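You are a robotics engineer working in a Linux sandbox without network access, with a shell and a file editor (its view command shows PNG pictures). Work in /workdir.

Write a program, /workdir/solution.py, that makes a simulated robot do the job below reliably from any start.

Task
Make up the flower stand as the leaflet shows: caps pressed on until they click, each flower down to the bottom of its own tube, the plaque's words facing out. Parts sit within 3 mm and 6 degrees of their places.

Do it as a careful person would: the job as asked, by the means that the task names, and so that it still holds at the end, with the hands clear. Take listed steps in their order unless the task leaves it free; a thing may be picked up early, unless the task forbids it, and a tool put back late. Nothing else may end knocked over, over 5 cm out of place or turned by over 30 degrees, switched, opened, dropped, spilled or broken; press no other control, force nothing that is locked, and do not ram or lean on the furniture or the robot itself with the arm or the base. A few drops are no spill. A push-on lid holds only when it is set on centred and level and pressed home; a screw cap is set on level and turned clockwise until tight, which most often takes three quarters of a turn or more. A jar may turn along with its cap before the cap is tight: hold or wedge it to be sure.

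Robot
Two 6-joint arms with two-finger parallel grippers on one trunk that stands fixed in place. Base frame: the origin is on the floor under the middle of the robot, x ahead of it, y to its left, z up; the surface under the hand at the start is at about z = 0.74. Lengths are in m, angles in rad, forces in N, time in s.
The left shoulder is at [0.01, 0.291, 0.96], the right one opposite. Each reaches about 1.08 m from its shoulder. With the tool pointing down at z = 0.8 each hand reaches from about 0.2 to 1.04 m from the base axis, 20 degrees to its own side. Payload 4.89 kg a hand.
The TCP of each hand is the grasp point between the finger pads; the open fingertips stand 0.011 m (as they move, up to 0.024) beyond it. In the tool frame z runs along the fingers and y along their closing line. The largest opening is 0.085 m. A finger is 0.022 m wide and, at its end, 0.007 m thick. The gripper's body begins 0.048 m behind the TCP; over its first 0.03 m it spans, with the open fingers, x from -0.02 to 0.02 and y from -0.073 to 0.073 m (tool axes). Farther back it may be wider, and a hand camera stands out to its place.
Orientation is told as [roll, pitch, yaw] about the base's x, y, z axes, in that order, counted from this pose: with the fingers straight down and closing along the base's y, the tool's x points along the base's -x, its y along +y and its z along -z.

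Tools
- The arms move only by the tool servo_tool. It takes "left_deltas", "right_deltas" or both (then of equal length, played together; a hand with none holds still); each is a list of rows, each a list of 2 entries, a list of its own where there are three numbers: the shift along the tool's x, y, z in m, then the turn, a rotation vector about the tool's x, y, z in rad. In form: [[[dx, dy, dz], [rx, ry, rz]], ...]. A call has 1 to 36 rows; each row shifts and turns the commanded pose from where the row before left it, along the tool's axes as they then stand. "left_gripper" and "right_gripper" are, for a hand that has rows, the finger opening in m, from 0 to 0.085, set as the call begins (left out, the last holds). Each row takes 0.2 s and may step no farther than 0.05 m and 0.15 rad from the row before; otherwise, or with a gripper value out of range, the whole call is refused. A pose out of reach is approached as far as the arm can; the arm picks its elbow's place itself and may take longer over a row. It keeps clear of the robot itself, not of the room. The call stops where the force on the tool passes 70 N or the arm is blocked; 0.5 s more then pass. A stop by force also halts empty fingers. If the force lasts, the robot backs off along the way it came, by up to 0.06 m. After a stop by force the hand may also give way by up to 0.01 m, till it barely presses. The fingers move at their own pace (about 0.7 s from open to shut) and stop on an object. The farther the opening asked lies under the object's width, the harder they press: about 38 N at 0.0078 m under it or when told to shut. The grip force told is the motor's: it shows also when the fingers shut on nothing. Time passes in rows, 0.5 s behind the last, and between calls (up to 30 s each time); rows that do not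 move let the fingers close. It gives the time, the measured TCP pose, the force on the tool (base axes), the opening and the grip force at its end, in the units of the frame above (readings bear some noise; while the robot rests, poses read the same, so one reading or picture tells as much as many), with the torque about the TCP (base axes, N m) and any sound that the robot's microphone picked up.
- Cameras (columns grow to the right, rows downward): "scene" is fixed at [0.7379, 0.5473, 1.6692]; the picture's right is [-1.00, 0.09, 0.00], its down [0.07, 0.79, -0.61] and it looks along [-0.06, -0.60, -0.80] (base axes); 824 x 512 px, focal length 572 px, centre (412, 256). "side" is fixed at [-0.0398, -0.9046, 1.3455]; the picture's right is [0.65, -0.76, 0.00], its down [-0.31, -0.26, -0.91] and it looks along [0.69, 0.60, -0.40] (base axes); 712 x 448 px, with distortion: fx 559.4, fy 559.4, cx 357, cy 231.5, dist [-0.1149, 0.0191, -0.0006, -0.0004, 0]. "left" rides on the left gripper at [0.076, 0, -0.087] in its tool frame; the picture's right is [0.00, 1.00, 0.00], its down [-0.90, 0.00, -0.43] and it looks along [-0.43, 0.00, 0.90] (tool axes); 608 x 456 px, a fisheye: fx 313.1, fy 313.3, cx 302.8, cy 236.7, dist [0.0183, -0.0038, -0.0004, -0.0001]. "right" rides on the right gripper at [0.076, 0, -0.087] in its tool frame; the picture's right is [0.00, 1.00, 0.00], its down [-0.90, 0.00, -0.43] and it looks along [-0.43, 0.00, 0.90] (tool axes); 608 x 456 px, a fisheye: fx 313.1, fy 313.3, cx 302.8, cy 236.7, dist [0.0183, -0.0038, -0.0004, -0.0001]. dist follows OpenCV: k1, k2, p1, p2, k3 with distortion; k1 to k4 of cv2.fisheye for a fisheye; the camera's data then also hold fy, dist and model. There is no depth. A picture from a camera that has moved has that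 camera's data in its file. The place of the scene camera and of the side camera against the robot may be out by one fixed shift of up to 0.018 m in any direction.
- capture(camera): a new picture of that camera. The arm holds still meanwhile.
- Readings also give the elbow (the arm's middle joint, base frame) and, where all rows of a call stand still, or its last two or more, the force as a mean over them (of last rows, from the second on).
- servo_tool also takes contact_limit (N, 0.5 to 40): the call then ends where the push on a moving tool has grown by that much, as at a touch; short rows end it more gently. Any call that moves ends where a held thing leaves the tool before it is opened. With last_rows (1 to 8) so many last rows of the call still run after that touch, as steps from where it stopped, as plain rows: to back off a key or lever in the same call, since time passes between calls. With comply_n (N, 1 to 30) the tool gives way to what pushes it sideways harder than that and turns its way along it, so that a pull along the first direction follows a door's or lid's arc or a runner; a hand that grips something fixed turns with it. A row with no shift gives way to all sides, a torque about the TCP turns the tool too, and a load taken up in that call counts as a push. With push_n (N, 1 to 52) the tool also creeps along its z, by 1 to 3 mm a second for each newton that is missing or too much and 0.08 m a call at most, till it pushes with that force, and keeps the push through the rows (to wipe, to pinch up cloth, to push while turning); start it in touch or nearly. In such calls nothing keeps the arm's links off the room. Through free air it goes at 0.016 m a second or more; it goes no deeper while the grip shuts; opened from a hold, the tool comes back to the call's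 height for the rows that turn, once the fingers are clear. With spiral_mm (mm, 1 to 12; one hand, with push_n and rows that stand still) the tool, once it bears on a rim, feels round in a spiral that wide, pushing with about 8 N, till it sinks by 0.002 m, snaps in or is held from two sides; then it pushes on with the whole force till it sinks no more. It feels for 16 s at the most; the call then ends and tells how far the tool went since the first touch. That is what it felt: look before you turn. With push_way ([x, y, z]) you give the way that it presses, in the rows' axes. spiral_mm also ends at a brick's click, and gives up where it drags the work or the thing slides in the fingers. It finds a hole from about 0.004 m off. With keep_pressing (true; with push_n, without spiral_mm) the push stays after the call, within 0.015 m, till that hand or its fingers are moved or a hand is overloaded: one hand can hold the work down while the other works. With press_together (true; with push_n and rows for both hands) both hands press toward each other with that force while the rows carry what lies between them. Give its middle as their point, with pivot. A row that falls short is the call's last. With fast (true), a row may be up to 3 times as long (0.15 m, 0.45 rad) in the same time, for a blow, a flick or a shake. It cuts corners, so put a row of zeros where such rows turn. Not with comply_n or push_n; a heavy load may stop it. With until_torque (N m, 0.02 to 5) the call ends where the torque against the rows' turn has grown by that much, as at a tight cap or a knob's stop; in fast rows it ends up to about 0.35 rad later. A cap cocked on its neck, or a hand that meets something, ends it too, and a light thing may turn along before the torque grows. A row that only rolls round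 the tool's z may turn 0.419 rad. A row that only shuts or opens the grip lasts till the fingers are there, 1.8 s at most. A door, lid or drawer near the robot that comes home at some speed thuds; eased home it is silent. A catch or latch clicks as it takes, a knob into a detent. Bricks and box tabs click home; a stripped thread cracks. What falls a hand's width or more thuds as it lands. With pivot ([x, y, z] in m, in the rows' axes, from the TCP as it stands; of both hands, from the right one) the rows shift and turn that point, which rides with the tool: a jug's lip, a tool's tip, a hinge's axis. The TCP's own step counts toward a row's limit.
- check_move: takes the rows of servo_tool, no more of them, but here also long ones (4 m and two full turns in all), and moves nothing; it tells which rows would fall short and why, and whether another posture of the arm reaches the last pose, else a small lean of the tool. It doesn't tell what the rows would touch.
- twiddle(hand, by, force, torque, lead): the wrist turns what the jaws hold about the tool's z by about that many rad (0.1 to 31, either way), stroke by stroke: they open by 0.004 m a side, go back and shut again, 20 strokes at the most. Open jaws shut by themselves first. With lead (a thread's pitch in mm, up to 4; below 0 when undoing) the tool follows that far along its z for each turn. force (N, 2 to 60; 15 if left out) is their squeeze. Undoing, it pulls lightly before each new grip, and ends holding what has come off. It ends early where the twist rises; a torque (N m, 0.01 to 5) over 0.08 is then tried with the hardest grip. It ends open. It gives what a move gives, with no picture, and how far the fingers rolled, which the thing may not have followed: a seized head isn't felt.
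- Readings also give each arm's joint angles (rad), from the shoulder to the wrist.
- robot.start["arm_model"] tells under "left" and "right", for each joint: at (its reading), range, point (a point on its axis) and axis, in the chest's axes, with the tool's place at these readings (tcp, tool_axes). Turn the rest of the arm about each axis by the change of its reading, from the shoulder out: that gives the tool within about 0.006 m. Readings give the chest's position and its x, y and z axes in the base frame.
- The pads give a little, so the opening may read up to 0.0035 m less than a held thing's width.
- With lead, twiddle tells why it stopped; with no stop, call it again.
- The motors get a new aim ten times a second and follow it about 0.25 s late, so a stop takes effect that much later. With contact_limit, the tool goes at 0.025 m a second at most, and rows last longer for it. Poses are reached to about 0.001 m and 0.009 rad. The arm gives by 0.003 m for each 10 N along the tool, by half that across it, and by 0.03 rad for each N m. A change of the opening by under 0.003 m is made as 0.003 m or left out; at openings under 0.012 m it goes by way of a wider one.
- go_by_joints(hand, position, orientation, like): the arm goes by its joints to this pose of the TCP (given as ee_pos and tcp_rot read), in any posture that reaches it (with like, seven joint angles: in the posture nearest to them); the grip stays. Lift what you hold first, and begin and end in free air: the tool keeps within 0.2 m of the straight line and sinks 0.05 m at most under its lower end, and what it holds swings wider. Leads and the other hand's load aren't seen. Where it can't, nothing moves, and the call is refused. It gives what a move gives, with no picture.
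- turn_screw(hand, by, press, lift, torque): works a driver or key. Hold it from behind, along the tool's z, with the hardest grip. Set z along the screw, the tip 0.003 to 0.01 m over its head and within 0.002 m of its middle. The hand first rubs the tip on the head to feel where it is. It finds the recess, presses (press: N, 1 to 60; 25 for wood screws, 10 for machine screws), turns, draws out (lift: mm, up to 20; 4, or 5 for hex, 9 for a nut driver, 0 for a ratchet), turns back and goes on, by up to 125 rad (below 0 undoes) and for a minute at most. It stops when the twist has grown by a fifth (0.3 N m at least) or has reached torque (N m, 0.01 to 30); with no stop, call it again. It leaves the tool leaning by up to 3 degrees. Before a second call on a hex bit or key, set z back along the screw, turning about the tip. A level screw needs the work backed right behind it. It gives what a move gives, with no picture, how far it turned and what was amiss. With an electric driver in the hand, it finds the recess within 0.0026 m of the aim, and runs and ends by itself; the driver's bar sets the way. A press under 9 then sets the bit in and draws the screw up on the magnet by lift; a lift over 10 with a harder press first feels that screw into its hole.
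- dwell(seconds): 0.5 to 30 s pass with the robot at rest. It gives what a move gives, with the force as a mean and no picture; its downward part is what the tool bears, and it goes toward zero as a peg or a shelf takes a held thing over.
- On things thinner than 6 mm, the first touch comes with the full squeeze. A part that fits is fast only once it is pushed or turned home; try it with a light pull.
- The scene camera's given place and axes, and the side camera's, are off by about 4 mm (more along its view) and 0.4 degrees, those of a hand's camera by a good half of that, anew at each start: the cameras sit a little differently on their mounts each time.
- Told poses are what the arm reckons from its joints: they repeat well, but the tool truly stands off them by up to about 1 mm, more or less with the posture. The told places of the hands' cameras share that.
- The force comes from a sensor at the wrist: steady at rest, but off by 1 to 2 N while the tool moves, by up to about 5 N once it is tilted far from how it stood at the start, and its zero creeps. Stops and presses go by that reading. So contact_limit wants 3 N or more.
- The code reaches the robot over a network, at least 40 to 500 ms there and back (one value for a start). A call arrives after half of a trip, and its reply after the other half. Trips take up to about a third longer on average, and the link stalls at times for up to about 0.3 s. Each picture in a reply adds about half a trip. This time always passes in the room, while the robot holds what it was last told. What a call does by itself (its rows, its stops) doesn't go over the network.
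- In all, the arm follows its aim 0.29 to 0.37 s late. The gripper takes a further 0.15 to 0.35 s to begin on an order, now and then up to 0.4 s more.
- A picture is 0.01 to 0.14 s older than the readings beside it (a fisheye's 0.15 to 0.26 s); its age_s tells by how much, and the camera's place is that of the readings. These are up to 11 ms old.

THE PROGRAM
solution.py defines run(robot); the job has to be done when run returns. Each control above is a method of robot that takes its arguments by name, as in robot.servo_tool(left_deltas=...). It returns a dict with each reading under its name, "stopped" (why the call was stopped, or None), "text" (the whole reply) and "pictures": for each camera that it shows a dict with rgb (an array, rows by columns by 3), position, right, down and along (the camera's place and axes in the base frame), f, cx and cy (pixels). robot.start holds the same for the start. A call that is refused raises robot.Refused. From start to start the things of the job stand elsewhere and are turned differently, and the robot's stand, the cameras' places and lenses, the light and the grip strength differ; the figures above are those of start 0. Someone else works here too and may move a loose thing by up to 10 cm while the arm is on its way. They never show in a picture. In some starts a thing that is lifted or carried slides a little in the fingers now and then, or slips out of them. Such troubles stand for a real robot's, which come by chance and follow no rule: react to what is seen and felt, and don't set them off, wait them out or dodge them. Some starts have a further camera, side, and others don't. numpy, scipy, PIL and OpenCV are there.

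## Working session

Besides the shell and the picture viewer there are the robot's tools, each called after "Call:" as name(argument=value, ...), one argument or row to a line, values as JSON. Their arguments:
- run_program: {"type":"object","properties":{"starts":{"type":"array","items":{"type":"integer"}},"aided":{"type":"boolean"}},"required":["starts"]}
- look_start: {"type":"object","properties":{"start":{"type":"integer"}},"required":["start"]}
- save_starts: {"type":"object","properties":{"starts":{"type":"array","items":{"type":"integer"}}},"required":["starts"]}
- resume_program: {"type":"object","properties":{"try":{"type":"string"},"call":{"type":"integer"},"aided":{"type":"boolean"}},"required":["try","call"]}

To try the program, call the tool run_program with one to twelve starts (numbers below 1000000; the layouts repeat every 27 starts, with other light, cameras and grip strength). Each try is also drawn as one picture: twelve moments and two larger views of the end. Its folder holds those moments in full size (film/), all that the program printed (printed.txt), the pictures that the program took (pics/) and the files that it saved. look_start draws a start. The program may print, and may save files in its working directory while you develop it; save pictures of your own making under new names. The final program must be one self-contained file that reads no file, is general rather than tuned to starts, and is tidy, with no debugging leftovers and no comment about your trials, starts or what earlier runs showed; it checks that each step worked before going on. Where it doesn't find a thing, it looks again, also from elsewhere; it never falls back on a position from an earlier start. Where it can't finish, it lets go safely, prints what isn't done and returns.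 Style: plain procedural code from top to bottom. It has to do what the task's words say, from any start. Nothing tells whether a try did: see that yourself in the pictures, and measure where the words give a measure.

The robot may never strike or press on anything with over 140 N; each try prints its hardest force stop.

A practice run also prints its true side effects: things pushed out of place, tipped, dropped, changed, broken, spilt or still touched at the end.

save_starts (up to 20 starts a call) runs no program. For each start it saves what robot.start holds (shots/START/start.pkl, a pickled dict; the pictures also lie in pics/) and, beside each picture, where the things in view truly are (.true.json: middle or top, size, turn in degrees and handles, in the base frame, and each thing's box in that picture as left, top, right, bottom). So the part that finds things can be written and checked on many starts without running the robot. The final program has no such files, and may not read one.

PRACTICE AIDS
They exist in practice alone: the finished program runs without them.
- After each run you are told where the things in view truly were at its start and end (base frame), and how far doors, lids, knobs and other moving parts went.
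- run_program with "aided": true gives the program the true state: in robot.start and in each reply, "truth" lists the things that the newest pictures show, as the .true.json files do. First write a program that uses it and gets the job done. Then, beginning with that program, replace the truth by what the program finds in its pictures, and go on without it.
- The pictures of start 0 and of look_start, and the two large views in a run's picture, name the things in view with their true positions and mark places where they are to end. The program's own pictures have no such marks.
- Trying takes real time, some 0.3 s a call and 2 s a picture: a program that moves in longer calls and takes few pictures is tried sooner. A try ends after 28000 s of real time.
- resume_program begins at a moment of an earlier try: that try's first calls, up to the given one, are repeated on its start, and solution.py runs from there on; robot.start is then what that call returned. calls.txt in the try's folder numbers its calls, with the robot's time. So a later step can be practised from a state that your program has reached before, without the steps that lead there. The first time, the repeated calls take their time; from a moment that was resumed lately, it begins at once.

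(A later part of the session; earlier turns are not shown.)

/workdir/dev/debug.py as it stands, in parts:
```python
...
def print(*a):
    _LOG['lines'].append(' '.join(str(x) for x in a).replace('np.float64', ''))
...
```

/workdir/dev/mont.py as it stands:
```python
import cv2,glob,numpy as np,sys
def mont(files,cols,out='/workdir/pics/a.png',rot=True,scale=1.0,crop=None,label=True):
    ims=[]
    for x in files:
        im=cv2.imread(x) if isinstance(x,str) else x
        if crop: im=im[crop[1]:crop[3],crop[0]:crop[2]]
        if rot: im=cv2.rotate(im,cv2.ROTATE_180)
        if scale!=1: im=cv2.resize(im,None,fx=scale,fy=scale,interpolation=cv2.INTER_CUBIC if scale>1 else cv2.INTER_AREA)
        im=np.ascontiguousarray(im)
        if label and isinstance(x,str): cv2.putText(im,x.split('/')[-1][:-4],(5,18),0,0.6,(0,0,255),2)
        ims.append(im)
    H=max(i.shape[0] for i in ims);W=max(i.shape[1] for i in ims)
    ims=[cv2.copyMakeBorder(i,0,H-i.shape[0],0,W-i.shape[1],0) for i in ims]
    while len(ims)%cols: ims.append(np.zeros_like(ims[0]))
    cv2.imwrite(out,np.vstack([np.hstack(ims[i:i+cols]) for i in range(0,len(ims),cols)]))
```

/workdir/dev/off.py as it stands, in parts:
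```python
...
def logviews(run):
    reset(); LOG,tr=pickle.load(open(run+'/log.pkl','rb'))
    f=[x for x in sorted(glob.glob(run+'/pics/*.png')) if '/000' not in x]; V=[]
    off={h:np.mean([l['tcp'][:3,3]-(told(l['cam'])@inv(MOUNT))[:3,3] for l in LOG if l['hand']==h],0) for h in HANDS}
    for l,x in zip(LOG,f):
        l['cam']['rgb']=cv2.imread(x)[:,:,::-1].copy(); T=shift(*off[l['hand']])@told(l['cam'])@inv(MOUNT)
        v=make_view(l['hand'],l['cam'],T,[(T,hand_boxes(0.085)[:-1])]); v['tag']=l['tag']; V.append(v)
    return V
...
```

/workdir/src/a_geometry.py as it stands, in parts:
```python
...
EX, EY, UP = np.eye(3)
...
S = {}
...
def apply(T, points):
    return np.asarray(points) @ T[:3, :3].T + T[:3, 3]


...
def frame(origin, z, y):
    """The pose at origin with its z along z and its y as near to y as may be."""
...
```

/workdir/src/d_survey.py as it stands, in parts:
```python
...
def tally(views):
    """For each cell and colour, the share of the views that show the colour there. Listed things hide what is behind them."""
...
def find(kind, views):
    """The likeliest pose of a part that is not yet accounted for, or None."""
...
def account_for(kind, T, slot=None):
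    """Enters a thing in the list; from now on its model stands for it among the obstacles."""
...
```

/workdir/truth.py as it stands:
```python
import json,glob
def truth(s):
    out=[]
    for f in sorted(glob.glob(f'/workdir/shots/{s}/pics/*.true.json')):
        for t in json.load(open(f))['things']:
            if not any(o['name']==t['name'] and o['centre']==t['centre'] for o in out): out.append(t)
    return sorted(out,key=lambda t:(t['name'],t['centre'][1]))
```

```bash
cd /workdir && cat src/g_plan.py; cat dev/debug.py dev/off.py dev/t_stock.py
```

```text
# ------------------------------------------------------------------ choosing a hold

def pinch(kind, width):
    """The opening at which the fingers come to rest on a part; a cap gives."""
    return 0.018 if kind == 'cap' else width


def pinches(kind):
    """Where a part may be pinched: the closing direction, the width, the place, how far the fingertips pass it,
    the tool's angles to the part's axis in degrees, and a cost."""
    if kind in FLOWERS:
        stem, neck, _, width = FLOWERS[kind]
        ways = [(EY, 0.005, z * UP, 0.008, range(45, 160, 15), 0.2 + 3 * (stem - z)) for z in (0.02, 0.05, 0.08, 0.11)]
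        for lean in range(50, 80, 5):
            slope, half = math.tan(math.radians(90 - lean)), 0.012 / math.sin(math.radians(lean))
            highest = min(neck - half - slope * width / 2, stem - half)
            ways += [(EY, 0.005, (highest - back) * UP, 0.008, [lean], 0.0) for back in (0.0, 0.012, 0.026)]
        return ways
    return {'post': [(EX, 0.018, 0.014 * UP, 0.012, range(-90, 91, 15), 0.0), (EY, 0.048, 0.012 * UP, 0.012, range(-90, 91, 15), 0.15)],
            'plaque': [(EY, 0.003, 0.015 * UP, 0.011, range(-30, 31, 10), 0.0)],
            'rail': [(EY, 0.048, x * EX, 0.0045, range(-30, 31, 10), 8 * x) for x in (0.0, 0.031, 0.062)],
            'tube': [(EY, 0.025, 0.044 * UP, 0.011, range(-60, 61, 15), 0.0), (EY, 0.025, 0.02 * UP, 0.008, range(45, 140, 15), 0.2),
                     (EY, 0.025, -0.02 * UP, 0.008, range(45, 140, 15), 0.2)],
            'cap': [(EY, 0.031, 0 * UP, 0.0055, range(-180, 180, 15), 0.0)]}[kind]


def holds(kind):
    """Ways to hold a part: the tool's pose in the part's frame, the width between the fingers, and a cost."""
    out = []
    for (closing, width, place, depth, leans, cost), side in itertools.product(pinches(kind), (1, -1)):
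        palm = hand_boxes(width)[[2, 3, 6, 7, 8, 9, 10]]
        for lean in np.radians(leans):
            G = frame(place, -turn(*closing * lean)[:3, 2], side * closing) @ shift(z=depth - fingertip(pinch(kind, width)))
            if box_distance(apply(inv(G), SHAPES[kind]['skin']), palm).min() > 0.0015:
                out.append((G, width, cost))
    return out


def between_pads(thing, T, width):
    """Whether the pads, short of their rims, would close on the thing with the tool at T."""
    tip = fingertip(pinch(thing['kind'], width))
    space = np.array([[(-0.009, -width / 2 - 0.001, tip - 0.03), (0.009, width / 2 + 0.001, tip - 0.003)]])
    return box_distance(apply(inv(T) @ thing['T'], SHAPES[thing['kind']]['skin']), space).min() < 0


def ranked(hand, poses, steepest):
    """The poses that the arm reaches, each with a cost, the cheapest first."""
    out = []
    for T in poses[-poses[:, 2, 2] > math.cos(steepest)]:
        comfort = ease(hand, T)
        if comfort > 0.05:
            out.append((angle(T[:3, 2], -UP) ** 2 + 0.5 * (1 - comfort) ** 2 + 0.02 * abs(arm_solution(hand, T)[0][5]), T))
    return sorted(out, key=lambda item: item[0])


def clearest(hand, choices, openings, rise):
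    """The best of the ranked poses once the room round the open fingers counts: cost, pose and opening."""
    best = (np.inf, None, None)
    for cost, T in choices:
        if cost >= best[0]:
            break
        if ease(hand, shift(z=rise) @ T) <= 0 or arm_gap(hand, T) < 0.002:
            continue
        for width in np.minimum(openings, WIDE):
            boxes = hand_boxes(width)
            gap = min(solid_gap(T, boxes), lowest(T, boxes[8:]) - TABLE - 0.005)
            total = cost + 0.6 * max(0.0, 1 - gap / 0.012) ** 2 + 0.1 * (width < openings[0])
            if gap > 0.0015 and total < best[0] and all(solid_gap(shift(z=z) @ T, boxes) > 0.0015 for z in (rise / 2, rise)):
                best = (total, T, width)
    return best


def free_places(kind):
    """Poses in which a part may be laid down where the table is clear and in easy reach."""
    spots = np.array([(x, y, TABLE + 0.01) for x in np.arange(0.38, 0.8, 0.03) for y in np.arange(-0.5, 0.5, 0.03)])
    room = S['obstacles'].query(spots)[0]
    merit = np.minimum(room, 0.15) - 0.1 * np.abs(spots[:, 0] - 0.55) - 0.05 * np.abs(spots[:, 1])
    middle, poses = SHAPES[kind]['skin'].mean(0) * (kind not in FLOWERS) + 0.1 * UP * (kind in FLOWERS), []
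    for _ in range(4):
        spot = spots[np.argmax(merit)]
        merit[norm(spots - spot) < 0.16] = -1
        for (rest, height), yaw in itertools.product(laying_poses(kind), np.arange(8) * np.pi / 4):
            T = turn(z=yaw) @ rest
            T = placed(T, np.r_[spot[:2] - apply(T, middle)[:2], TABLE + height])
            if solid_gap(T, SHAPES[kind]['boxes']) > 0.015:
                poses.append(T)
    return np.array(poses).reshape(-1, 4, 4)


def laying_poses(kind):
    """The ways in which a part is laid down. A cap that is let go on its rim, well tilted, drops the right way up."""
    if kind in FLOWERS:
        _, neck, length, width = FLOWERS[kind]
        return [(turn(y=np.pi / 2 - width / (neck + length)), 0.003)]
    if kind == 'cap':
        return [(np.eye(4), 0.007), (turn(y=0.7), 0.016)]
    return resting_poses(kind)[{'post': np.s_[1:2], 'tube': np.s_[1:]}.get(kind, np.s_[:1])]


def shortfall(kind, G):
    """How far over its seat a part must be let go for the fingers to clear the cap; a flower slides down the rest."""
    return max(0.0, FLOWER_DEPTH + 0.003 - lowest(G, hand_boxes(0.005)[[0, 4]])) if kind in FLOWERS else 0.0


def puts_for(hand, kind, G, slot, places):
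    """The ranked tool poses that bring a part, held by G, into its slot, or else to one of the places."""
    alike = np.array(SHAPES[kind]['alike'])
    if slot is None:
        return ranked(hand, (places[:, None] @ alike @ G).reshape(-1, 4, 4), 1.25 if kind == 'cap' else 1.0)
    short = shortfall(kind, G)
    return [(cost + 25 * short, T) for cost, T in ranked(hand, shift(z=short) @ seat(slot) @ alike @ G, 1.4) if short < 0.055]


def best_put(hand, kind, puts, width, slot):
    if slot is None:
        puts = [(cost, T) for cost, T in puts if lowest(T, hand_boxes(pinch(kind, width))[[0, 4]]) > TABLE - 0.003]
    return clearest(hand, puts, [width + 0.012], 0.03 if slot is None else SLOTS[slot][2] + 0.02)[:2]


def plan_move(thing, slot, hands=HANDS):
    """The best hand and hold for taking a thing into a slot, or with no slot to a free place; None if there is none."""
    kind, alike = thing['kind'], np.array(SHAPES[thing['kind']]['alike'])
    gather_obstacles()
    places = free_places(kind) if slot is None else None
    gather_obstacles(thing)
    options = []
    for G, width, cost in holds(kind):
        tips = hand_boxes(pinch(kind, width))[[0, 4]]
        poses = [shift(z=max(0.0, TABLE + 0.0015 - lowest(T, tips))) @ T for T in thing['T'] @ alike @ G if T[2, 2] < -0.3]
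        poses = np.array([T for T in poses if between_pads(thing, T, width)]).reshape(-1, 4, 4)
        for hand in hands:
            picks = ranked(hand, poses, 1.2)
            puts = puts_for(hand, kind, G, slot, places) if picks else []
            if puts:
                options.append((cost + picks[0][0] + puts[0][0], cost, hand, width, picks, puts))
    best = None
    for bound, cost, hand, width, picks, puts in sorted(options, key=lambda option: option[0]):
        if best and bound >= best['cost']:
            break
        pick_cost, pick, wide = clearest(hand, picks, [width + 0.024, width + 0.014], 0.05)
        cost += pick_cost + (best_put(hand, kind, puts, width, slot)[0] if pick is not None else 0.0)
        if cost < (best['cost'] if best else np.inf):
            best = dict(cost=cost, hand=hand, pick=pick, width=width, opening=wide)
    gather_obstacles()
    return best


def plan_put(hand, slot):
    """The tool pose that brings the held part into a slot, or with no slot to a free place; None if there is none."""
    kind, in_hand, width = (S['held'][hand][key] for key in ('kind', 'in_hand', 'width'))
    puts = puts_for(hand, kind, inv(in_hand), slot, free_places(kind) if slot is None else None)
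    return best_put(hand, kind, puts, width, slot)[1]


# ---- development only
import pickle, traceback, copy, builtins, glob as _glob, time as _time
_LOG = dict(views=[], fits=[], lines=[], snaps={}, calls=0)
_make_view, _fit, _run, _print, _fill, _prepare = make_view, fit, run, builtins.print, fill, prepare
_RESUME = None
def print(*a):
    _LOG['lines'].append(' '.join(str(x) for x in a).replace('np.float64', ''))
def make_view(hand, picture, tool, solids):
    v = _make_view(hand, picture, tool, solids); v['id'] = len(_LOG['views'])
    _LOG['views'].append(dict(hand=hand, cam={k: x for k, x in picture.items() if k != 'rgb'}, tool=tool, solids=solids, tints=copy.deepcopy(S['tints'][hand][:12]), line=len(_LOG['lines'])))
    return v
def fit(kind, guess, views, sigma, rough=(), fine=(3, 2, 1.5), solids=()):
    T, s = _fit(kind, guess, views, sigma, rough, fine, solids)
    _LOG['fits'].append(dict(kind=kind, guess=guess, T=T, support=s, views=[(v['id'], v['tool']) for v in views], sigma=sigma, rough=rough, fine=fine, solids=solids, mount=dict(S['mount']), line=len(_LOG['lines'])))
    return T, s
def _snap():
    d = {k: v for k, v in S.items() if k not in ('robot', 'obstacles', 'votes', 'empty', 'seen', 'reading', 'views')}
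    d = copy.deepcopy(d); d['reading'] = {k: v for k, v in S['reading'].items() if k != 'pictures'}
    d['empty'] = np.packbits(S['empty']); d['seen'] = np.packbits(S['seen'] > 1)
    return d
def fill(slot, *a):
    n = _LOG['calls']; _LOG['snaps'][n] = _snap()
    print('FILL', slot, SLOTS[slot][0], 'call', n, 't', round(S['reading']['time']))
    return _fill(slot, *a)
class _Counted:
    def __init__(s, robot): s.r = robot; s.start = robot.start; s.Refused = robot.Refused
    def __getattr__(s, name):
        def call(**k):
            _LOG['calls'] += 1
            return getattr(s.r, name)(**k)
        return call
def prepare(robot):
    if not _RESUME:
        return _prepare(robot)
    d = pickle.load(open(_glob.glob('/workdir/runs/' + _RESUME[0] + '*/log.pkl')[0], 'rb'))['snaps'][_RESUME[1]]
    S.update(d); n = np.prod(CELLS); _LOG['calls'] = _RESUME[1]
    S.update(robot=robot, empty=np.unpackbits(d['empty'])[:n].reshape(CELLS) > 0, seen=np.unpackbits(d['seen'])[:n].reshape(CELLS) * 2, votes={c: np.zeros(CELLS, np.float32) for c in VOTED})
    gather_obstacles()
def run(robot):
    try:
        _run(_Counted(robot))
    except Exception:
        print('CRASH', traceback.format_exc()[-900:])
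    _LOG['state'] = _snap() if 'empty' in S else None
    pickle.dump(_LOG, open('log.pkl', 'wb'))
    open('log.txt', 'w').write('\n'.join('%d %s' % x for x in enumerate(_LOG['lines'])) + '\n')
    _print('placed', sum(t['slot'] is not None for t in S['things']), 'cpu', round(_time.process_time()), '|', ' | '.join(l[:200] for l in _LOG['lines'] if l.startswith(('TROUBLE', 'CRASH', 'Not ', 'no click')))[:700])
import sys,glob,pickle,time,json; sys.path.insert(0,'/workdir'); sys.path.insert(0,'/workdir/dev')
for _f in sorted(glob.glob('/workdir/src/*.py')): exec(compile(open(_f).read(),_f,'exec'),globals())
from truth import truth
from mont import mont
np.set_printoptions(suppress=True,precision=2,linewidth=200)
def told(c):
    return frame(c['position'],c['along'],c['down'])
def reset():
    S.clear(); S['mount']={h:np.eye(4) for h in HANDS}; S['tints']={h:[] for h in HANDS}
def logviews(run):
    reset(); LOG,tr=pickle.load(open(run+'/log.pkl','rb'))
    f=[x for x in sorted(glob.glob(run+'/pics/*.png')) if '/000' not in x]; V=[]
    off={h:np.mean([l['tcp'][:3,3]-(told(l['cam'])@inv(MOUNT))[:3,3] for l in LOG if l['hand']==h],0) for h in HANDS}
    for l,x in zip(LOG,f):
        l['cam']['rgb']=cv2.imread(x)[:,:,::-1].copy(); T=shift(*off[l['hand']])@told(l['cam'])@inv(MOUNT)
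        v=make_view(l['hand'],l['cam'],T,[(T,hand_boxes(0.085)[:-1])]); v['tag']=l['tag']; V.append(v)
    return V
def fileview(x,w=0.085):
    c=json.load(open(x[:-4]+'.json')); c['rgb']=cv2.imread(x)[:,:,::-1].copy(); T=told(c)@inv(MOUNT)
    return make_view('left' if 'left' in x else 'right',c,T,[(T,hand_boxes(w)[:-1])])
PAL={'grey':(170,150,150),'table':(200,200,200),'paper':(255,255,255),'slate':(200,120,60),'warm':(60,180,230),'walnut':(20,50,110),'glass':(200,255,150),'rubber':(0,160,0),'stem':(0,255,0),'rose':(0,100,255),'daisy':(255,0,200),'gerbera':(120,0,255),'carnation':(0,220,180)}
def labels(v):
    im=np.zeros_like(v['rgb']); im[colour_mask(v,'usable')>0]=(90,90,90)
    for n,c in PAL.items(): im[colour_mask(v,n)>0]=c
    return im
def bgr(v): return np.ascontiguousarray(v['rgb'][:,:,::-1])
def overlay(v,items,zoom=3,size=160,centre=None,solids=()):
    im=cv2.resize((255*(bgr(v)/255.)**0.75).astype(np.uint8),None,fx=zoom,fy=zoom,interpolation=cv2.INTER_CUBIC)
    for kind,T in items:
        r=find_edges(v,SHAPES[kind],T,1.5,False,solids)
        if not len(r): continue
        for p,ok in zip(project(v,r[:,:3]),np.abs(r[:,6])<r[:,7]): cv2.circle(im,tuple(((p+.5)*zoom-.5).round().astype(int).tolist()),1,(0,255,255) if ok else (0,0,255),-1)
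    if size is None: return im
    c=project(v,np.array(items[0][1][:3,3] if centre is None else centre,float))*zoom
    return cv2.getRectSubPix(im,(int(size*zoom),int(size*zoom)),tuple(map(float,c)))
class Run:
    def __init__(s,run):
        s.run=glob.glob('/workdir/runs/'+run+'*')[0]; s.log=pickle.load(open(s.run+'/log.pkl','rb')); s.cache={}
        s.files=sorted([x for x in glob.glob(s.run+'/pics/*.png') if not x.split('/')[-1].startswith('000_')],key=lambda x:int(x.split('/')[-1].split('_')[0])); reset(); S['mount']=s.log['state']['mount']
    def view(s,i,tool=None):
        if i not in s.cache:
            l=s.log['views'][i]; S['tints'][l['hand']]=list(l['tints'])
            s.cache[i]=make_view(l['hand'],dict(l['cam'],rgb=cv2.imread(s.files[i])[:,:,::-1].copy()),l['tool'],l['solids']); s.cache[i]['id']=i
        return s.cache[i] if tool is None else dict(s.cache[i],tool=tool)
    def fits(s,line,kind=None): return [f for f in s.log['fits'] if f['line']==line and kind in(None,f['kind'])]
    def views(s,f): S['mount']=dict(f['mount']); return [s.view(*a) for a in f['views']]
    def show(s,f,zoom=2,size=240,key='T',centre=None):
        return [overlay(v,[(f['kind'],f[key])],zoom,size,centre,f['solids']) for v in s.views(f)]
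    def state(s,call=None):
        d=s.log['state'] if call is None else s.log['snaps'][call]; S.update(d); n=np.prod(CELLS); S['empty']=np.unpackbits(d['empty'])[:n].reshape(CELLS)>0; S['seen']=np.unpackbits(d['seen'])[:n].reshape(CELLS)*2; gather_obstacles()
exec(open('/workdir/dev/off.py').read())
NAME={'rail':'rail','post':'post','plaque':'plaque','tube':'tube','cap':'cap'}
def compare(s):
    out=[]
    for t in truth(s):
        k=t['name'].split()[-1]
        c=[apply(x['T'],(0,0,FLOWERS[k][2]/2 if k in FLOWERS else -.012 if k=='base' else 0)) for x in S['things'] if x['kind']==k]
        e=min([norm(p-t['centre']) for p in c],default=9)*1000
        if e>4.5: out.append('%s %.0f'%(k,e))
    return out
if __name__=='__main__':
  for run in sys.argv[1:]:
    s=int(run.split('start')[1])%27; V=logviews('runs/'+run); S.update(things=[],done=[]); t=time.time()
    take_stock(V); calibrate(V,base_pose()); S['dbg']=[]; t=time.time(); take_stock(V)
    print(run,compare(s),'%.0fs'%(time.time()-t),' '.join('%s%s:%.2f*%.2f'%(k[:4],'~'*a,sc,su) for k,a,sc,su,T in S['dbg'] if a))
```

```bash
cd /workdir && cat src/h_handle.py; ls; ls tries 2>/dev/null | tail -50
```

```text
# ------------------------------------------------------------------ picking up and putting down

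def inspect(hand, thing, pick):
    """Looks at a thing from three places over the pick pose and fits its pose anew."""
    kind, views = thing['kind'], []
    for sideways in ((0.06, 0.04), (-0.06, -0.04), (0.0,)):
        poses = [raised(hand, shift(*pick[:3, 1] * y) @ pick, pick[2, 3] + up) for up in (0.07, 0.1, 0.14) for y in sideways]
        T = next((T for T in poses if ease(hand, T) > 0 and room_gap(hand, T) > 0.012), None)
        if T is not None:
            travel(hand, T)
            views.append(look(hand))
    if not views:
        raise Trouble('no room to look at the %s' % kind)
    others = solids_of([other for other in S['things'] if other is not thing])
    T, support = fit(kind, thing['T'], views, freedom(kind, 0.002, 0.03), () if kind in ('plaque', 'tube') else (10, 5), (4, 2.5, 1.5), others)
    print('  look', kind, round(support, 2), (np.array(apart(T, thing['T'])) * 1000).round(1))
    if support < 0.4 or apart(T, thing['T'])[0] > 0.012:
        raise Trouble('the %s is not where it was seen' % kind)
    thing['T'] = level_frame(kind, T)
    for view in views:
        carve(view, 0.18)


def grip_is_right(hand, kind, width):
    """Whether the fingers have come to rest on a part of this width."""
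    over = opening(hand) - pinch(kind, width)
    if kind in FLOWERS:
        return -0.0025 < over < 0.002 and reading(hand, 'gripper_force') > 2
    return -0.004 < over < (0.016 if kind == 'cap' else 0.003) and opening(hand) > 0.001


def still_held(hand):
    held = S['held'][hand]
    return bool(held) and grip_is_right(hand, held['kind'], held['width'])


def squared(kind, in_hand):
    """A part's pose in the tool's frame once the pads have turned and centred it between them."""
    closing = in_hand[1, :3]
    face = unit(closing * (1, 1, 0)) if SHAPES[kind]['barrel'] else np.round(closing)
    spot = apply(inv(in_hand), (0, 0, 0.015))
    spot = spot * UP if SHAPES[kind]['barrel'] else spot - face * (spot @ face)
    in_hand = shift(*apply(in_hand, spot) * (1, 0, 1)) @ swing(in_hand[:3, :3] @ face, EY) @ placed(in_hand, np.zeros(3)) @ shift(*-spot)
    return frame(in_hand[:3, 3], in_hand[:3, 2], EY) if SHAPES[kind]['barrel'] else in_hand


def pick_up(thing, plan, slot):
    """Looks at a thing closely, takes it and lifts it. Gives the hand."""
    kind, hand = thing['kind'], plan['hand']
    park(OTHER[hand])
    set_grip(hand, WIDE)
    inspect(hand, thing, plan['pick'])
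    plan = plan_move(thing, slot, [hand]) or plan_move(thing, None, [hand])
    if not plan:
        raise Trouble('no way to take hold of the %s' % kind)
    print('  plan', hand, round(plan['cost'], 2), plan['pick'][:3, 3].round(3), round(np.degrees(angle(plan['pick'][:3, 2], -UP))), round(plan['opening'], 3))
    above = shift(z=0.04) @ plan['pick']
    set_grip(hand, plan['opening'])
    travel(hand, above)
    settle(hand, above, np.zeros(3), 0.0008)
    if feel(hand, (plan['pick'][2, 3] - measured(hand)[2, 3]) * UP, 5, 0.005):
        play({hand: [shift(z=0.001) @ S['aim'][hand]]})
        if measured(hand)[2, 3] > plan['pick'][2, 3] + 0.004:
            straight(hand, above)
            raise Trouble('the fingers met something beside the %s' % kind)
    for width in STEM_GRIP if kind in FLOWERS else (0.0,):
        set_grip(hand, width)
    print('  grip', round(opening(hand) * 1000, 1), reading(hand, 'gripper_force'))
    if not grip_is_right(hand, kind, plan['width']):
        set_grip(hand, plan['opening'])
        straight(hand, above)
        raise Trouble('the %s is not in the fingers' % kind)
    S['held'][hand] = dict(kind=kind, in_hand=squared(kind, inv(measured(hand)) @ thing['T']), width=plan['width'])
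    drop_from_list(thing)
    gather_obstacles()
    straight(hand, shift(z=0.05) @ S['aim'][hand], 0.012)
    return hand


def part_pose(hand):
    return measured(hand) @ S['held'][hand]['in_hand']


def let_go(hand):
    """Opens the fingers a little and draws the hand back."""
    width = S['held'][hand]['width']
    S['held'][hand] = None
    set_grip(hand, min(WIDE, width + 0.012))
    straight(hand, S['aim'][hand] @ shift(z=-0.045), 0.012)


def put_down(hand):
    """Lays the held part down on a free piece of the table."""
    kind = S['held'][hand]['kind']
    put = plan_put(hand, None)
    if put is None:
        raise Trouble('no place to put the %s down' % kind)
    print('  put down', put[:3, 3].round(3), round(np.degrees(angle(put[:3, 2], -UP))))
    travel(hand, shift(z=0.03) @ put)
    feel(hand, -0.03 * UP, 3)
    T = part_pose(hand)
    let_go(hand)
    if kind == 'cap':
        T = shift(*T[:2, 3], TABLE + 0.007)
    account_for(kind, T)
    gather_obstacles()


def set_aside(thing):
    """Moves a loose part to a free piece of the table."""
    plan = plan_move(thing, None)
    if not plan:
        raise Trouble('no way to take hold of the %s' % thing['kind'])
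    put_down(pick_up(thing, plan, None))


def fetch(slot):
    """Takes a part for the slot in a hold that lets it go in; where there is none, lays it down anew first."""
    kind = SLOTS[slot][0]
    for _ in range(3):
        if not loose(kind):
            raise Trouble('no loose %s was found' % kind)
        for goal in (slot, None):
            plans = [(plan, thing) for thing in loose(kind) if (plan := plan_move(thing, goal))]
            if plans:
                break
        else:
            raise Trouble('no way to take hold of the %s' % kind)
        plan, thing = min(plans, key=lambda item: item[0]['cost'])
        hand = pick_up(thing, plan, goal)
        if plan_put(hand, slot) is not None:
            return hand
        put_down(hand)
    raise Trouble('no hold was found that lets the %s go in' % kind)


# ------------------------------------------------------------------ measuring a part over its place

def mate_of(slot):
    """The fitted part that the part for this slot goes into, unless that is the base."""
    kind, place = SLOTS[slot][:2]
    wanted = {'tube': 'rail', 'cap': 'tube', **dict.fromkeys(FLOWERS, 'cap')}.get(kind)
    return next((in_slot(k) for k, entry in enumerate(SLOTS) if entry[0] == wanted and entry[1][0] in (place[0], 0)), None)


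def leading_end(kind):
    """The middle of the end that goes in first, in the frame of the part as it is to stand."""
    return SHAPES[kind]['boxes'][:, 0, 2].min() * UP


def nearest_alike(kind, goal, T):
    """Of the poses that look like goal, the one nearest to T."""
    if SHAPES[kind]['barrel']:
        return placed(swing(T[:3, 2], goal[:3, 2]) @ T, goal[:3, 3])
    return min((goal @ F for F in SHAPES[kind]['alike']), key=lambda G: apart(G, T)[1])


def standing(leave_out=None):
    return solids_of([thing for thing in S['things'] if thing['kind'] != 'base' and thing is not leave_out])


def views_on_base(part):
    """A picture from each hand, with its pose set right by what it shows of the base."""
    views, seen = [look(hand) for hand in HANDS], []
    for view in views:
        seen.append(fit('base', base_pose(), [view], [0.0015] * 3 + [0.002, 0.002, 0.01], (), (6, 3, 2, 1.5), standing() + part))
    print('  base', [(round(s, 2), (np.array(apart(T, base_pose())) * 1000).round(1).tolist()) for T, s in seen])
    best, support = max(seen, key=lambda item: item[1])
    if support < 0.5:
        raise Trouble('the base is not where it was')
    if apart(best, base_pose())[0] > 0.002 or apart(best, base_pose())[1] > 0.008:
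        shift_stand(frame(np.r_[best[:2, 3], base_pose()[2, 3]], UP, best[:3, 1]))
    return [dict(view, tool=base_pose() @ inv(T) @ view['tool']) if support > 0.4 else view for view, (T, support) in zip(views, seen)]


def post_watcher(hand, target):
    """Brings the other hand's camera to where it sees the held part's end from the side."""
    tool = S['aim'][hand]
    solids = robot_solids(hand, tool)[:1] + standing()
    spots = target + 0.012 * np.array([UP, 2 * UP, UP + tool[:3, 0], UP - tool[:3, 0], 0.3 * UP])
    level = unit(tool[:3, 1] * (1, 1, 0))

    def rate(eye):
        sight = eye - target
        return (3 * norm(sight) + 1.5 * (1 - abs(unit(sight) @ level)) ** 2
                + hidden(eye, spots + 0.028 * unit(sight), solids).mean())

    path = viewpoint(OTHER[hand], target, rate, (0.18, 0.22, 0.27, 0.33))
    if path is None:
        print('  no watcher')
    else:
        move(OTHER[hand], path)


def fit_in_hand(hand, views):
    """Fits the held part's pose to the views. The pads leave it free only to slide and to pivot between them."""
    held, tool = S['held'][hand], measured(hand)
    kind, closing = held['kind'], np.abs(held['in_hand'][1, :3]) > 0.7
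    sigma = np.r_[np.where(closing, 0.001, 0.003), np.where(closing, 0.05, 0.008)]
    sigma[5] = 1e-6 if SHAPES[kind]['barrel'] else sigma[5]
    rough = () if kind in ('plaque', 'tube') else (14, 7)
    guess = tool @ held['in_hand']
    T, support = fit(kind, guess, views, sigma, rough, (5, 3, 2, 1.5), standing())
    if support < 0.6:
        slides = [shift(x, 0, z + 0.015) @ turn(y=pivot) @ shift(z=-0.015) for x, z, pivot in
                  itertools.product((0, -0.006, 0.006), (0, 0.006, 0.012), (0, -0.1, 0.1, -0.2, 0.2))]
        other, more = max((fit(kind, tool @ D @ held['in_hand'], views, sigma, rough, (5, 3, 2, 1.5), standing()) for D in slides),
                          key=lambda item: item[1])
        if more > support + 0.1:
            T, support = other, more
    print('  measure', round(support, 2), (inv(guess) @ T)[:3, 3].round(4) * 1000, rotvec(inv(guess) @ T).round(4) * 1000)
    if support < 0.3:
        raise Trouble('the %s does not show in the fingers' % kind)
    held['in_hand'] = inv(tool) @ T


def measure(hand, slot):
    """Looks with both cameras at the held part over its place. Updates how it sits in the hand; gives its goal."""
    kind, mate = SLOTS[slot][0], mate_of(slot)
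    if not still_held(hand):
        raise Trouble('the %s has left the fingers' % kind)
    part = [(part_pose(hand), SHAPES[kind]['boxes'])]
    views = views_on_base(part)
    goal = seat(slot)
    if mate:
        mate['T'], s = fit(mate['kind'], mate['T'], views, freedom(mate['kind'], 0.001, 0.01), (), (3, 2, 1.5), standing(mate) + part)
        mouth = apply(mate['T'], (0, 0, SHAPES[mate['kind']]['boxes'][0, 1, 2]))
        if kind == 'tube':
            mouth = apply(nearest_alike('rail', mate['T'], base_pose()), (SLOTS[slot][1][0], 0, 0))
        print('  mate', round(s, 2), ((mouth - goal[:3, 3]) * 1000).round(1).tolist()[:2])
        goal = placed(goal, np.r_[mouth[:2], goal[2, 3]])
    fit_in_hand(hand, views)
    return nearest_alike(kind, goal, part_pose(hand))


# ------------------------------------------------------------------ fitting a part into its place

def corner_first(hand, goal, across):
    """Starts the plaque into its slot: a corner dips in and slides to the slot's side and end; the rest follows."""
    in_hand = S['held'][hand]['in_hand']
    side = -np.sign(goal[:3, 1] @ (S['aim'][OTHER[hand]] - goal)[:3, 3])
    corner = np.array([-0.035, 0.0015 * side, -0.026])

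    def pose(x, y, z, tip, lean):
        place = corner + np.array([x, side * y, z]) / 1000 + (0, across, HOLE_DEPTH)
        return goal @ shift(*place) @ turn(x=-side * lean) @ turn(y=-tip) @ shift(*-corner) @ inv(in_hand)

    settle(hand, pose(4, -1.4, 4, 0.09, 0.2), apply(in_hand, corner), 0.0004)
    feel(hand, -0.007 * UP, 3, 0.003)
    z = np.clip(1000 * (apply(inv(goal) @ part_pose(hand), corner)[2] - corner[2] - HOLE_DEPTH) + 0.4, -1, 0)
    play({hand: [pose(4, y, z - 2, 0.09, 0.2) for y in (-1.4, -0.4, 0.6, 1.6, 2.6, 2.6)]
          + [pose(4, 2.6, z - 2 - 2.5 * share, 0.09, 0.2 - 0.2 * share) for share in np.r_[1:7, 6] / 6]
          + [pose(x, 0, z - 4.5, 0.09, 0) for x in (4, 2, 0, -1.8, -1.8)]
          + [pose(-1.8, 0, z - 4.5, tip, 0) for tip in (0.07, 0.05, 0.03, 0.015, 0, 0)] + [pose(0, 0, z - 5, 0, 0)]})


def lower(hand, goal, floor):
    """Lowers the held part until it bears or is at the height floor over its goal; tells whether it is home."""
    kind = S['held'][hand]['kind']
    for step in range(3):
        way = (goal[2, 3] + floor - part_pose(hand)[2, 3]) * UP
        touched = feel(hand, way, 7 if kind == 'plaque' or step else 4, 0.003)
        left = part_pose(hand)[2, 3] - goal[2, 3]
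        print('  lower', touched, round(left * 1000, 1), reading(hand, 'force'), round(opening(hand) * 1000, 1))
        if not touched or left < (0.015 if kind in FLOWERS else 0.004 if kind == 'cap' else 0.003):
            return True
        if kind in ('post', 'rail', 'tube') and left < 0.03 and step < 2:
            play({hand: [S['aim'][hand]]}, push_n=6, spiral_mm=2, push_way=(-S['aim'][hand][2, :3]).tolist())
            print('  spiral', (S['reading']['stopped'] or '')[30:70])
        elif step or kind in FLOWERS:
            break
    return False


def insert(hand, slot):
    """Brings the held part over its place and lowers it home. Gives the pose that it is to have."""
    held = S['held'][hand]
    kind, _, depth = SLOTS[slot]
    put = plan_put(hand, slot)
    if put is None:
        raise Trouble('the %s cannot go in as it is held' % kind)
    short = shortfall(kind, inv(held['in_hand']))
    print('  put', round(np.degrees(angle(put[:3, 2], -UP))), round(short * 1000))
    travel(hand, shift(z=depth + 0.02 - short) @ put)
    post_watcher(hand, seat(slot)[:3, 3] + leading_end(kind) + depth * UP)
    goal = measure(hand, slot)
    ring = [(radius * math.cos(a), radius * math.sin(a)) for radius, first in ((0.0006, 0.0), (0.0012, 0.6))
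            for a in first + np.arange(5) * 0.8 * np.pi]
    for k, (dx, dy) in enumerate([(0, 0), (0, 0)] + ring):
        straight(hand, shift(z=depth + 0.005) @ goal @ inv(held['in_hand']), 0.01)
        goal = measure(hand, slot)
        above = shift(dx, dy, depth + 0.004) @ goal @ inv(held['in_hand'])
        if kind == 'plaque':
            corner_first(hand, goal, (0, -0.0012, 0.0012)[k % 3])
        else:
            spots = goal[:3, 3] + leading_end(kind) + {'tube': [0 * UP, 0.06 * UP], 'rail': np.outer(MORTISES, goal[:3, 0])}.get(kind, 0 * UP)
            settle(hand, above, apply(held['in_hand'] @ inv(goal), spots), 0.0006 if kind in ('rail', *FLOWERS) else 0.0003)
        if lower(hand, goal, shortfall(kind, inv(held['in_hand'])) if kind in FLOWERS else -0.003):
            return goal
        play({hand: steps(S['aim'][hand], at_height(S['aim'][hand], above[2, 3]), 0.008)})
    raise Trouble('the %s does not go in' % kind)


def press_home(hand):
    """Presses straight down, harder each time, until a click is heard."""
    start = S['aim'][hand]
    for force in (20, 30, 40, 52):
        if force > 40:
            play({hand: [S['aim'][hand]] * 8}, push_n=force, push_way=(-start[2, :3]).tolist())
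            S['aim'][hand] = at_height(start, measured(hand)[2, 3])
        else:
            feel(hand, -0.025 * UP, force, 0.002)
        heard = 'heard' in S['reading']['text']
        print('  press', force, heard, round(1000 * (measured(hand)[2, 3] - start[2, 3]), 1), reading(hand, 'force'))
        play({hand: [at_height(start, max(start[2, 3] - 0.002, measured(hand)[2, 3]))]})
        if heard:
            return True
    return False


def check_seated(slot, goal):
    """Looks with both cameras whether the part sits in its place, and enters it in the list."""
    kind = SLOTS[slot][0]
    views = views_on_base([(goal, SHAPES[kind]['boxes'])])
    T, support = fit(kind, goal, views, freedom(kind, 0.002, 0.03), (), (4, 2, 1.5), solids_of(S['things']))
    print('  seated', round(support, 2), ((T - seat(slot))[:3, 3] * 1000).round(1), round(np.degrees(apart(T, goal)[1]), 1))
    S['done'].append(slot)
    account_for(kind, T, slot)
    gather_obstacles()


def fill(slot):
    """Fits a part into a slot, fetching it unless a hand holds it already."""
    kind = SLOTS[slot][0]
    hand = next((hand for hand in HANDS if S['held'][hand]), None) or fetch(slot)
    goal = insert(hand, slot)
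    if kind == 'cap' and not press_home(hand):
        print('no click')
    let_go(hand)
    check_seated(slot, goal)


# ------------------------------------------------------------------ the job

def back_off(hand):
    """Lifts a hand clear of whatever it was at."""
    if S['held'][hand] and not still_held(hand):
        S['held'][hand] = None
        set_grip(hand, max(0.02, min(WIDE, opening(hand) + 0.012)))
    if S['things'] and room_gap(hand, S['aim'][hand]) < 0.01:
        feel(hand, 0.04 * UP if S['held'][hand] else -0.04 * S['aim'][hand][:3, 2], 15, 0.005)


def recover(attempt):
    """Gets ready for another attempt: with the part kept in hand at first, else from a new look at the table."""
    for hand in HANDS:
        back_off(hand)
    for hand in HANDS:
        if S['held'][hand] and attempt % 3:
            park(hand)
            find_base_again(OTHER[hand])
            return
        if S['held'][hand]:
            put_down(hand)
    survey()


def prepare(robot):
    S.update(robot=robot, reading=robot.start, things=[], done=[], calibrated=False, held=dict.fromkeys(HANDS),
             tints={hand: [] for hand in HANDS}, offsets={hand: [] for hand in HANDS}, mount={hand: np.eye(4) for hand in HANDS})
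    S['aim'] = {hand: measured(hand) for hand in HANDS}


def run(robot):
    prepare(robot)
    for slot in range(len(SLOTS)):
        for attempt in range(5):
            try:
                if attempt or not S['things']:
                    recover(attempt)
                if slot not in S['done']:
                    fill(slot)
                break
            except Trouble as trouble:
                print('TROUBLE', trouble)
        else:
            return
    for hand in HANDS:
        park(hand)
dev
pics
runs
shots
solution.py
src
start0
truth.py
```

View /workdir/start0/pics/000_scene.png

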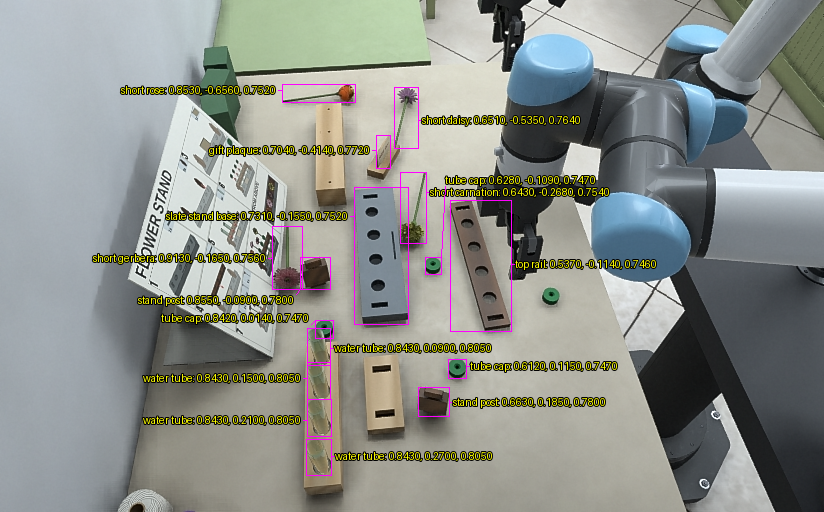

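```bash
cd /workdir && ls runs | tr '\n' ' '; echo; cat runs/026_start2*/log.txt | head -120; cat truth.py
```

```text
003_start1 004_start0 005_start0 006_start0 007_start0 007_start11 008_start1 009_start3 010_start14 010_start16 010_start17 010_start20 010_start24 010_start25 010_start26 010_start27 010_start5 010_start9 011_start0 012_start0 013_start2 014_start1 014_start2 014_start3 014_start4 015_start4 016_start4 017_start4 018_start1 018_start2 018_start3 018_start4 019_start2 020_start2 021_start2 022_start2 023_start2 024_start2 025_start2 026_start1 026_start2 026_start3 026_start4 027_start1 027_start2 027_start3 027_start4 028_start1 028_start10 028_start12 028_start3 028_start4 028_start6 028_start7 028_start8 029_start6 029_start7 030_start6 
0   stock ['base', 'leaflet', 'rail', 'post', 'post', 'block', 'plaque', 'tube', 'tube', 'tube', 'tube', 'cap', 'cap', 'cap', 'cap', 'rose', 'daisy', 'gerbera', 'carnation']
1   stock ['base', 'leaflet', 'rail', 'post', 'post', 'block', 'plaque', 'tube', 'tube', 'tube', 'tube', 'cap', 'cap', 'cap', 'cap', 'rose', 'daisy', 'gerbera', 'carnation']
2 FILL 0 post call 34 t 70
3   look post 0.92 [ 1.3 12.5]
4   plan left 0.01 [0.502 0.438 0.807] 0 0.042
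5   grip 17.9 45.0
6   put 0 0
7   base [((0.98), [0.5, 0.6]), ((0.97), [0.2, 2.1])]
8   measure 0.89 [-0.5 -0.5  0.1] [-7.8  3.1  0. ]
9   base [((0.98), [0.5, 1.0]), ((0.97), [0.2, 2.3])]
10   measure 0.83 [ 0.3  0.3 -0.1] [ 2.1  1.4 -0.2]
11   lower True 1.0 [0.0, 0.1, 1.4] 17.9
12   base [((0.98), [0.6, 0.8]), ((0.97), [0.2, 2.2])]
13   seated 0.9 [ 0.2 -0.1  0.3] 0.2
14 FILL 1 post call 62 t 129
15   look post 0.89 [ 1.1 11.2]
16   plan right 0.07 [0.569 0.26  0.807] 0 0.042
17   grip 17.9 45.1
18   put 0 0
19   base [((0.97), [0.9, 1.0]), ((0.98), [0.4, 0.7])]
20   measure 0.88 [ 0.4 -0.3  0.5] [11.9  1.  -0.9]
21   base [((0.96), [0.8, 0.8]), ((0.98), [0.5, 0.8])]
22   measure 0.82 [-0.4  0.2  0.3] [-4.7  0.4  0.9]
23   lower True 1.0 [-0.3, 0.2, 0.9] 17.9
24   base [((0.96), [0.8, 0.7]), ((0.98), [0.3, 0.4])]
25   seated 0.93 [-0.3 -0.2  0.5] 0.3
26 FILL 2 plaque call 94 t 186
27   short 3.3 6 [0.4, 0.3, 0.8]
28   look plaque 0.87 [ 0.9 11.9]
29   plan right 0.04 [ 0.616 -0.211  0.801] 1 0.027
30   grip 2.9 39.9
31   put 0 0
32   base [((0.98), [1.2, 1.1]), ((0.96), [0.5, 0.6])]
33   measure 0.91 [-0.3 -0.1  0.5] [-0.1  4.8 -0. ]
34   base [((0.97), [1.2, 0.8]), ((0.95), [0.4, 0.2])]
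35   measure 0.88 [0.1 0.  0.1] [-0.1 -2.5  0.1]
36   lower True 1.0 [-0.2, 0.4, 0.9] 2.9
37   base [((0.97), [1.2, 0.8]), ((0.96), [0.6, 0.5])]
38   seated 0.9 [ 0.2 -0.8  0.8] 0.2
39 FILL 3 rail call 127 t 249
40   look rail 0.99 [0.5 1.1]
41   plan right 0.04 [ 0.47  -0.04   0.764] 0 0.072
42   grip 48.0 44.3
43   put 0 0
44   base [((0.98), [0.5, 1.1]), ((0.86), [1.8, 0.3])]
45   measure 0.88 [-0.1 -1.8  0.6] [-8.1 -2.1 -2.3]
46   base [((0.98), [0.5, 1.2]), ((0.65), [0.1, 0.2])]
47   measure 0.92 [-0.4  1.6 -0.6] [2.6 0.7 2.7]
48   lower True 1.1 [-0.5, -0.2, 0.4] 48.0
49   base [((0.97), [0.4, 1.6]), ((0.95), [0.2, 0.1])]
50   seated 0.94 [-0.1  0.2  0.9] 0.4
51 FILL 4 tube call 155 t 298
52   look tube 0.69 [ 0.9 21.3]
53   plan left 0.01 [0.755 0.202 0.863] 1 0.049
54   grip 25.3 44.6
55   put 0 0
56   base [((0.92), [0.9, 1.2]), ((0.95), [0.5, 1.5])]
57   mate 0.9 [-0.2, 0.2]
58   measure 0.75 [ 0.3 -0.2  0.2] [2.1 9.1 0. ]
59   base [((0.93), [0.7, 0.7]), ((0.95), [0.5, 1.6])]
60   mate 0.92 [-0.1, 0.2]
61   measure 0.78 [-0.  -0.  -0.2] [1.8 2.6 0. ]
62   lower True 0.5 [0.5, 0.4, 1.0] 25.3
63   base [((0.96), [0.5, 0.7]), ((0.95), [0.5, 1.2])]
64   seated 0.75 [ 1.  -0.1  0.1] 0.7
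65 FILL 5 tube call 187 t 360
66   look tube 0.74 [0.7 6. ]
67   plan left 0.01 [0.75  0.262 0.863] 1 0.049
68   grip 25.6 44.6
69   put 0 0
70   base [((0.94), [0.7, 0.8]), ((0.96), [0.3, 1.1])]
71   mate 0.9 [-0.0, 0.1]
72   measure 0.69 [-0.1  0.1 -0.2] [ 3.7 22.8  0. ]
73   base [((0.95), [0.9, 0.8]), ((0.96), [0.3, 1.1])]
74   mate 0.91 [0.1, 0.1]
75   measure 0.8 [ 0.6 -0.1 -0.6] [ 4.  -6.4 -0. ]
76   lower True -0.2 [0.6, 0.5, 1.3] 25.3
77   base [((0.95), [1.0, 0.6]), ((0.93), [0.3, 1.0])]
78   seated 0.7 [ 0.3 -0.1  0.5] 0.2
79 FILL 6 tube call 216 t 414
80   look tube 0.75 [0.4 5.7]
81   plan left 0.02 [0.744 0.321 0.864] 1 0.049
82   grip 25.3 44.4
83   put 0 0
84   base [((0.85), [1.0, 0.7]), ((0.95), [0.5, 1.6])]
85   mate 0.88 [-0.1, -0.1]
86   measure 0.84 [ 0.  -0.3 -0.6] [ 0.5 11.2  0. ]
87   base [((0.92), [1.4, 0.9]), ((0.96), [0.4, 1.6])]
88   mate 0.88 [-0.1, -0.1]
89   measure 0.85 [ 0.  -0.2 -0.4] [4.9 5.8 0. ]
90   lower True 74.9 [0.1, 0.6, 1.7] 25.3
91   lower True 74.9 [0.0, 0.7, 1.8] 25.3
92   base [((0.9), [1.1, 0.8]), ((0.95), [0.4, 1.6])]
93   mate 0.87 [-0.1, -0.0]
94   measure 0.86 [ 0.2  0.1 -0.2] [ 1.6 -1.1  0. ]
95   lower True -0.2 [0.5, -0.2, 1.0] 25.3
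96   base [((0.95), [1.1, 0.5]), ((0.96), [0.4, 1.5])]
97   seated 0.68 [ 0.8 -0.8  0.2] 0.5
98 FILL 7 tube call 262 t 493
99   look tube 0.73 [ 1.  18.5]
100   plan left 0.01 [0.737 0.38  0.864] 2 0.049
101   grip 25.3 45.0
102   put 0 0
103   base [((0.76), [1.1, 0.5]), ((0.94), [0.4, 1.7])]
104   mate 0.85 [-0.3, -0.1]
105   measure 0.84 [-1.1 -0.6 -0.7] [ 3.7 27.   0. ]
106   base [((0.72), [1.3, 0.7]), ((0.95), [0.4, 1.6])]
107   mate 0.82 [-0.3, -0.1]
108   measure 0.87 [ 0.4  0.2 -0.1] [ 2.8  3.6 -0. ]
109   lower True 0.4 [0.2, 0.1, 1.5] 24.8
110   base [((0.83), [1.1, 0.7]), ((0.94), [0.4, 1.6])]
111   seated 0.72 [-0.4 -0.3  0.1] 0.7
112 FILL 8 cap call 296 t 556
113   look cap 0.92 [ 0. 10.]
114   plan left 0.05 [0.828 0.43  0.767] 1 0.055
115   grip 16.8 45.1
116   put 0 0
117   base [((0.94), [0.8, 0.2]), ((0.94), [0.4, 1.3])]
118   mate 0.61 [0.6, -1.0]
119   measure 0.54 [ 0.5  0.2 -0.2] [0.1 3.  0. ]
import json,glob
def truth(s):
    out=[]
    for f in sorted(glob.glob(f'/workdir/shots/{s}/pics/*.true.json')):
        for t in json.load(open(f))['things']:
            if not any(o['name']==t['name'] and o['centre']==t['centre'] for o in out): out.append(t)
    return sorted(out,key=lambda t:(t['name'],t['centre'][1]))
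```

```bash
cd /workdir && cat > dev/t5.py <<'EOF'
exec(open('/workdir/dev/off.py').read())
for run in sys.argv[1:]:
    s=int(run.split('start')[1])%27; V=logviews('runs/'+run); S.update(things=[],done=[]); S['dbg']=[]
    tally(V); L=find('leaflet',V); print('leaflet',None if L is None else L[:3,3], [(k,round(sc,2),su) for k,a,sc,su,T in S['dbg']])
    b0=find('base',V); print('before', S['dbg'][-1][:4], S['dbg'][-1][4][:3,3])
    account_for('leaflet',L); account_for('backdrop', frame(apply(L, (0, 0, -0.157)), UP, EX))
    b1=find('base',V); print('after', S['dbg'][-1][:4], S['dbg'][-1][4][:3,3])
    print([ (t['name'],t['centre']) for t in truth(s) if 'base' in t['name']], L)
EOF
python dev/t5.py 010_start14 010_start9
```

```text
leaflet [ 1.01 -0.06  0.88] [('leaflet', 0.46, np.float64(0.72))]
before ('base', False, 0.51, np.float64(0.37)) [ 0.7  -0.1   0.76]
after ('base', False, 0.51, np.float64(0.37)) [ 0.7  -0.1   0.76]
[('slate stand base', [0.7, -0.098, 0.752])] [[-0.02  0.87  0.49  1.01]
 [-1.   -0.02 -0.01 -0.06]
 [ 0.   -0.49  0.87  0.88]
 [ 0.    0.    0.    1.  ]]
leaflet [ 0.92 -0.18  0.89] [('leaflet', 0.47, np.float64(0.7))]
before ('base', False, 0.49, np.float64(0.39)) [ 0.65 -0.07  0.76]
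after ('base', False, 0.49, np.float64(0.39)) [ 0.65 -0.07  0.76]
[('slate stand base', [0.654, -0.065, 0.752])] [[-0.09  0.91  0.4   0.92]
 [-1.   -0.08 -0.04 -0.18]
 [-0.01 -0.4   0.92  0.89]
 [ 0.    0.    0.    1.  ]]
```

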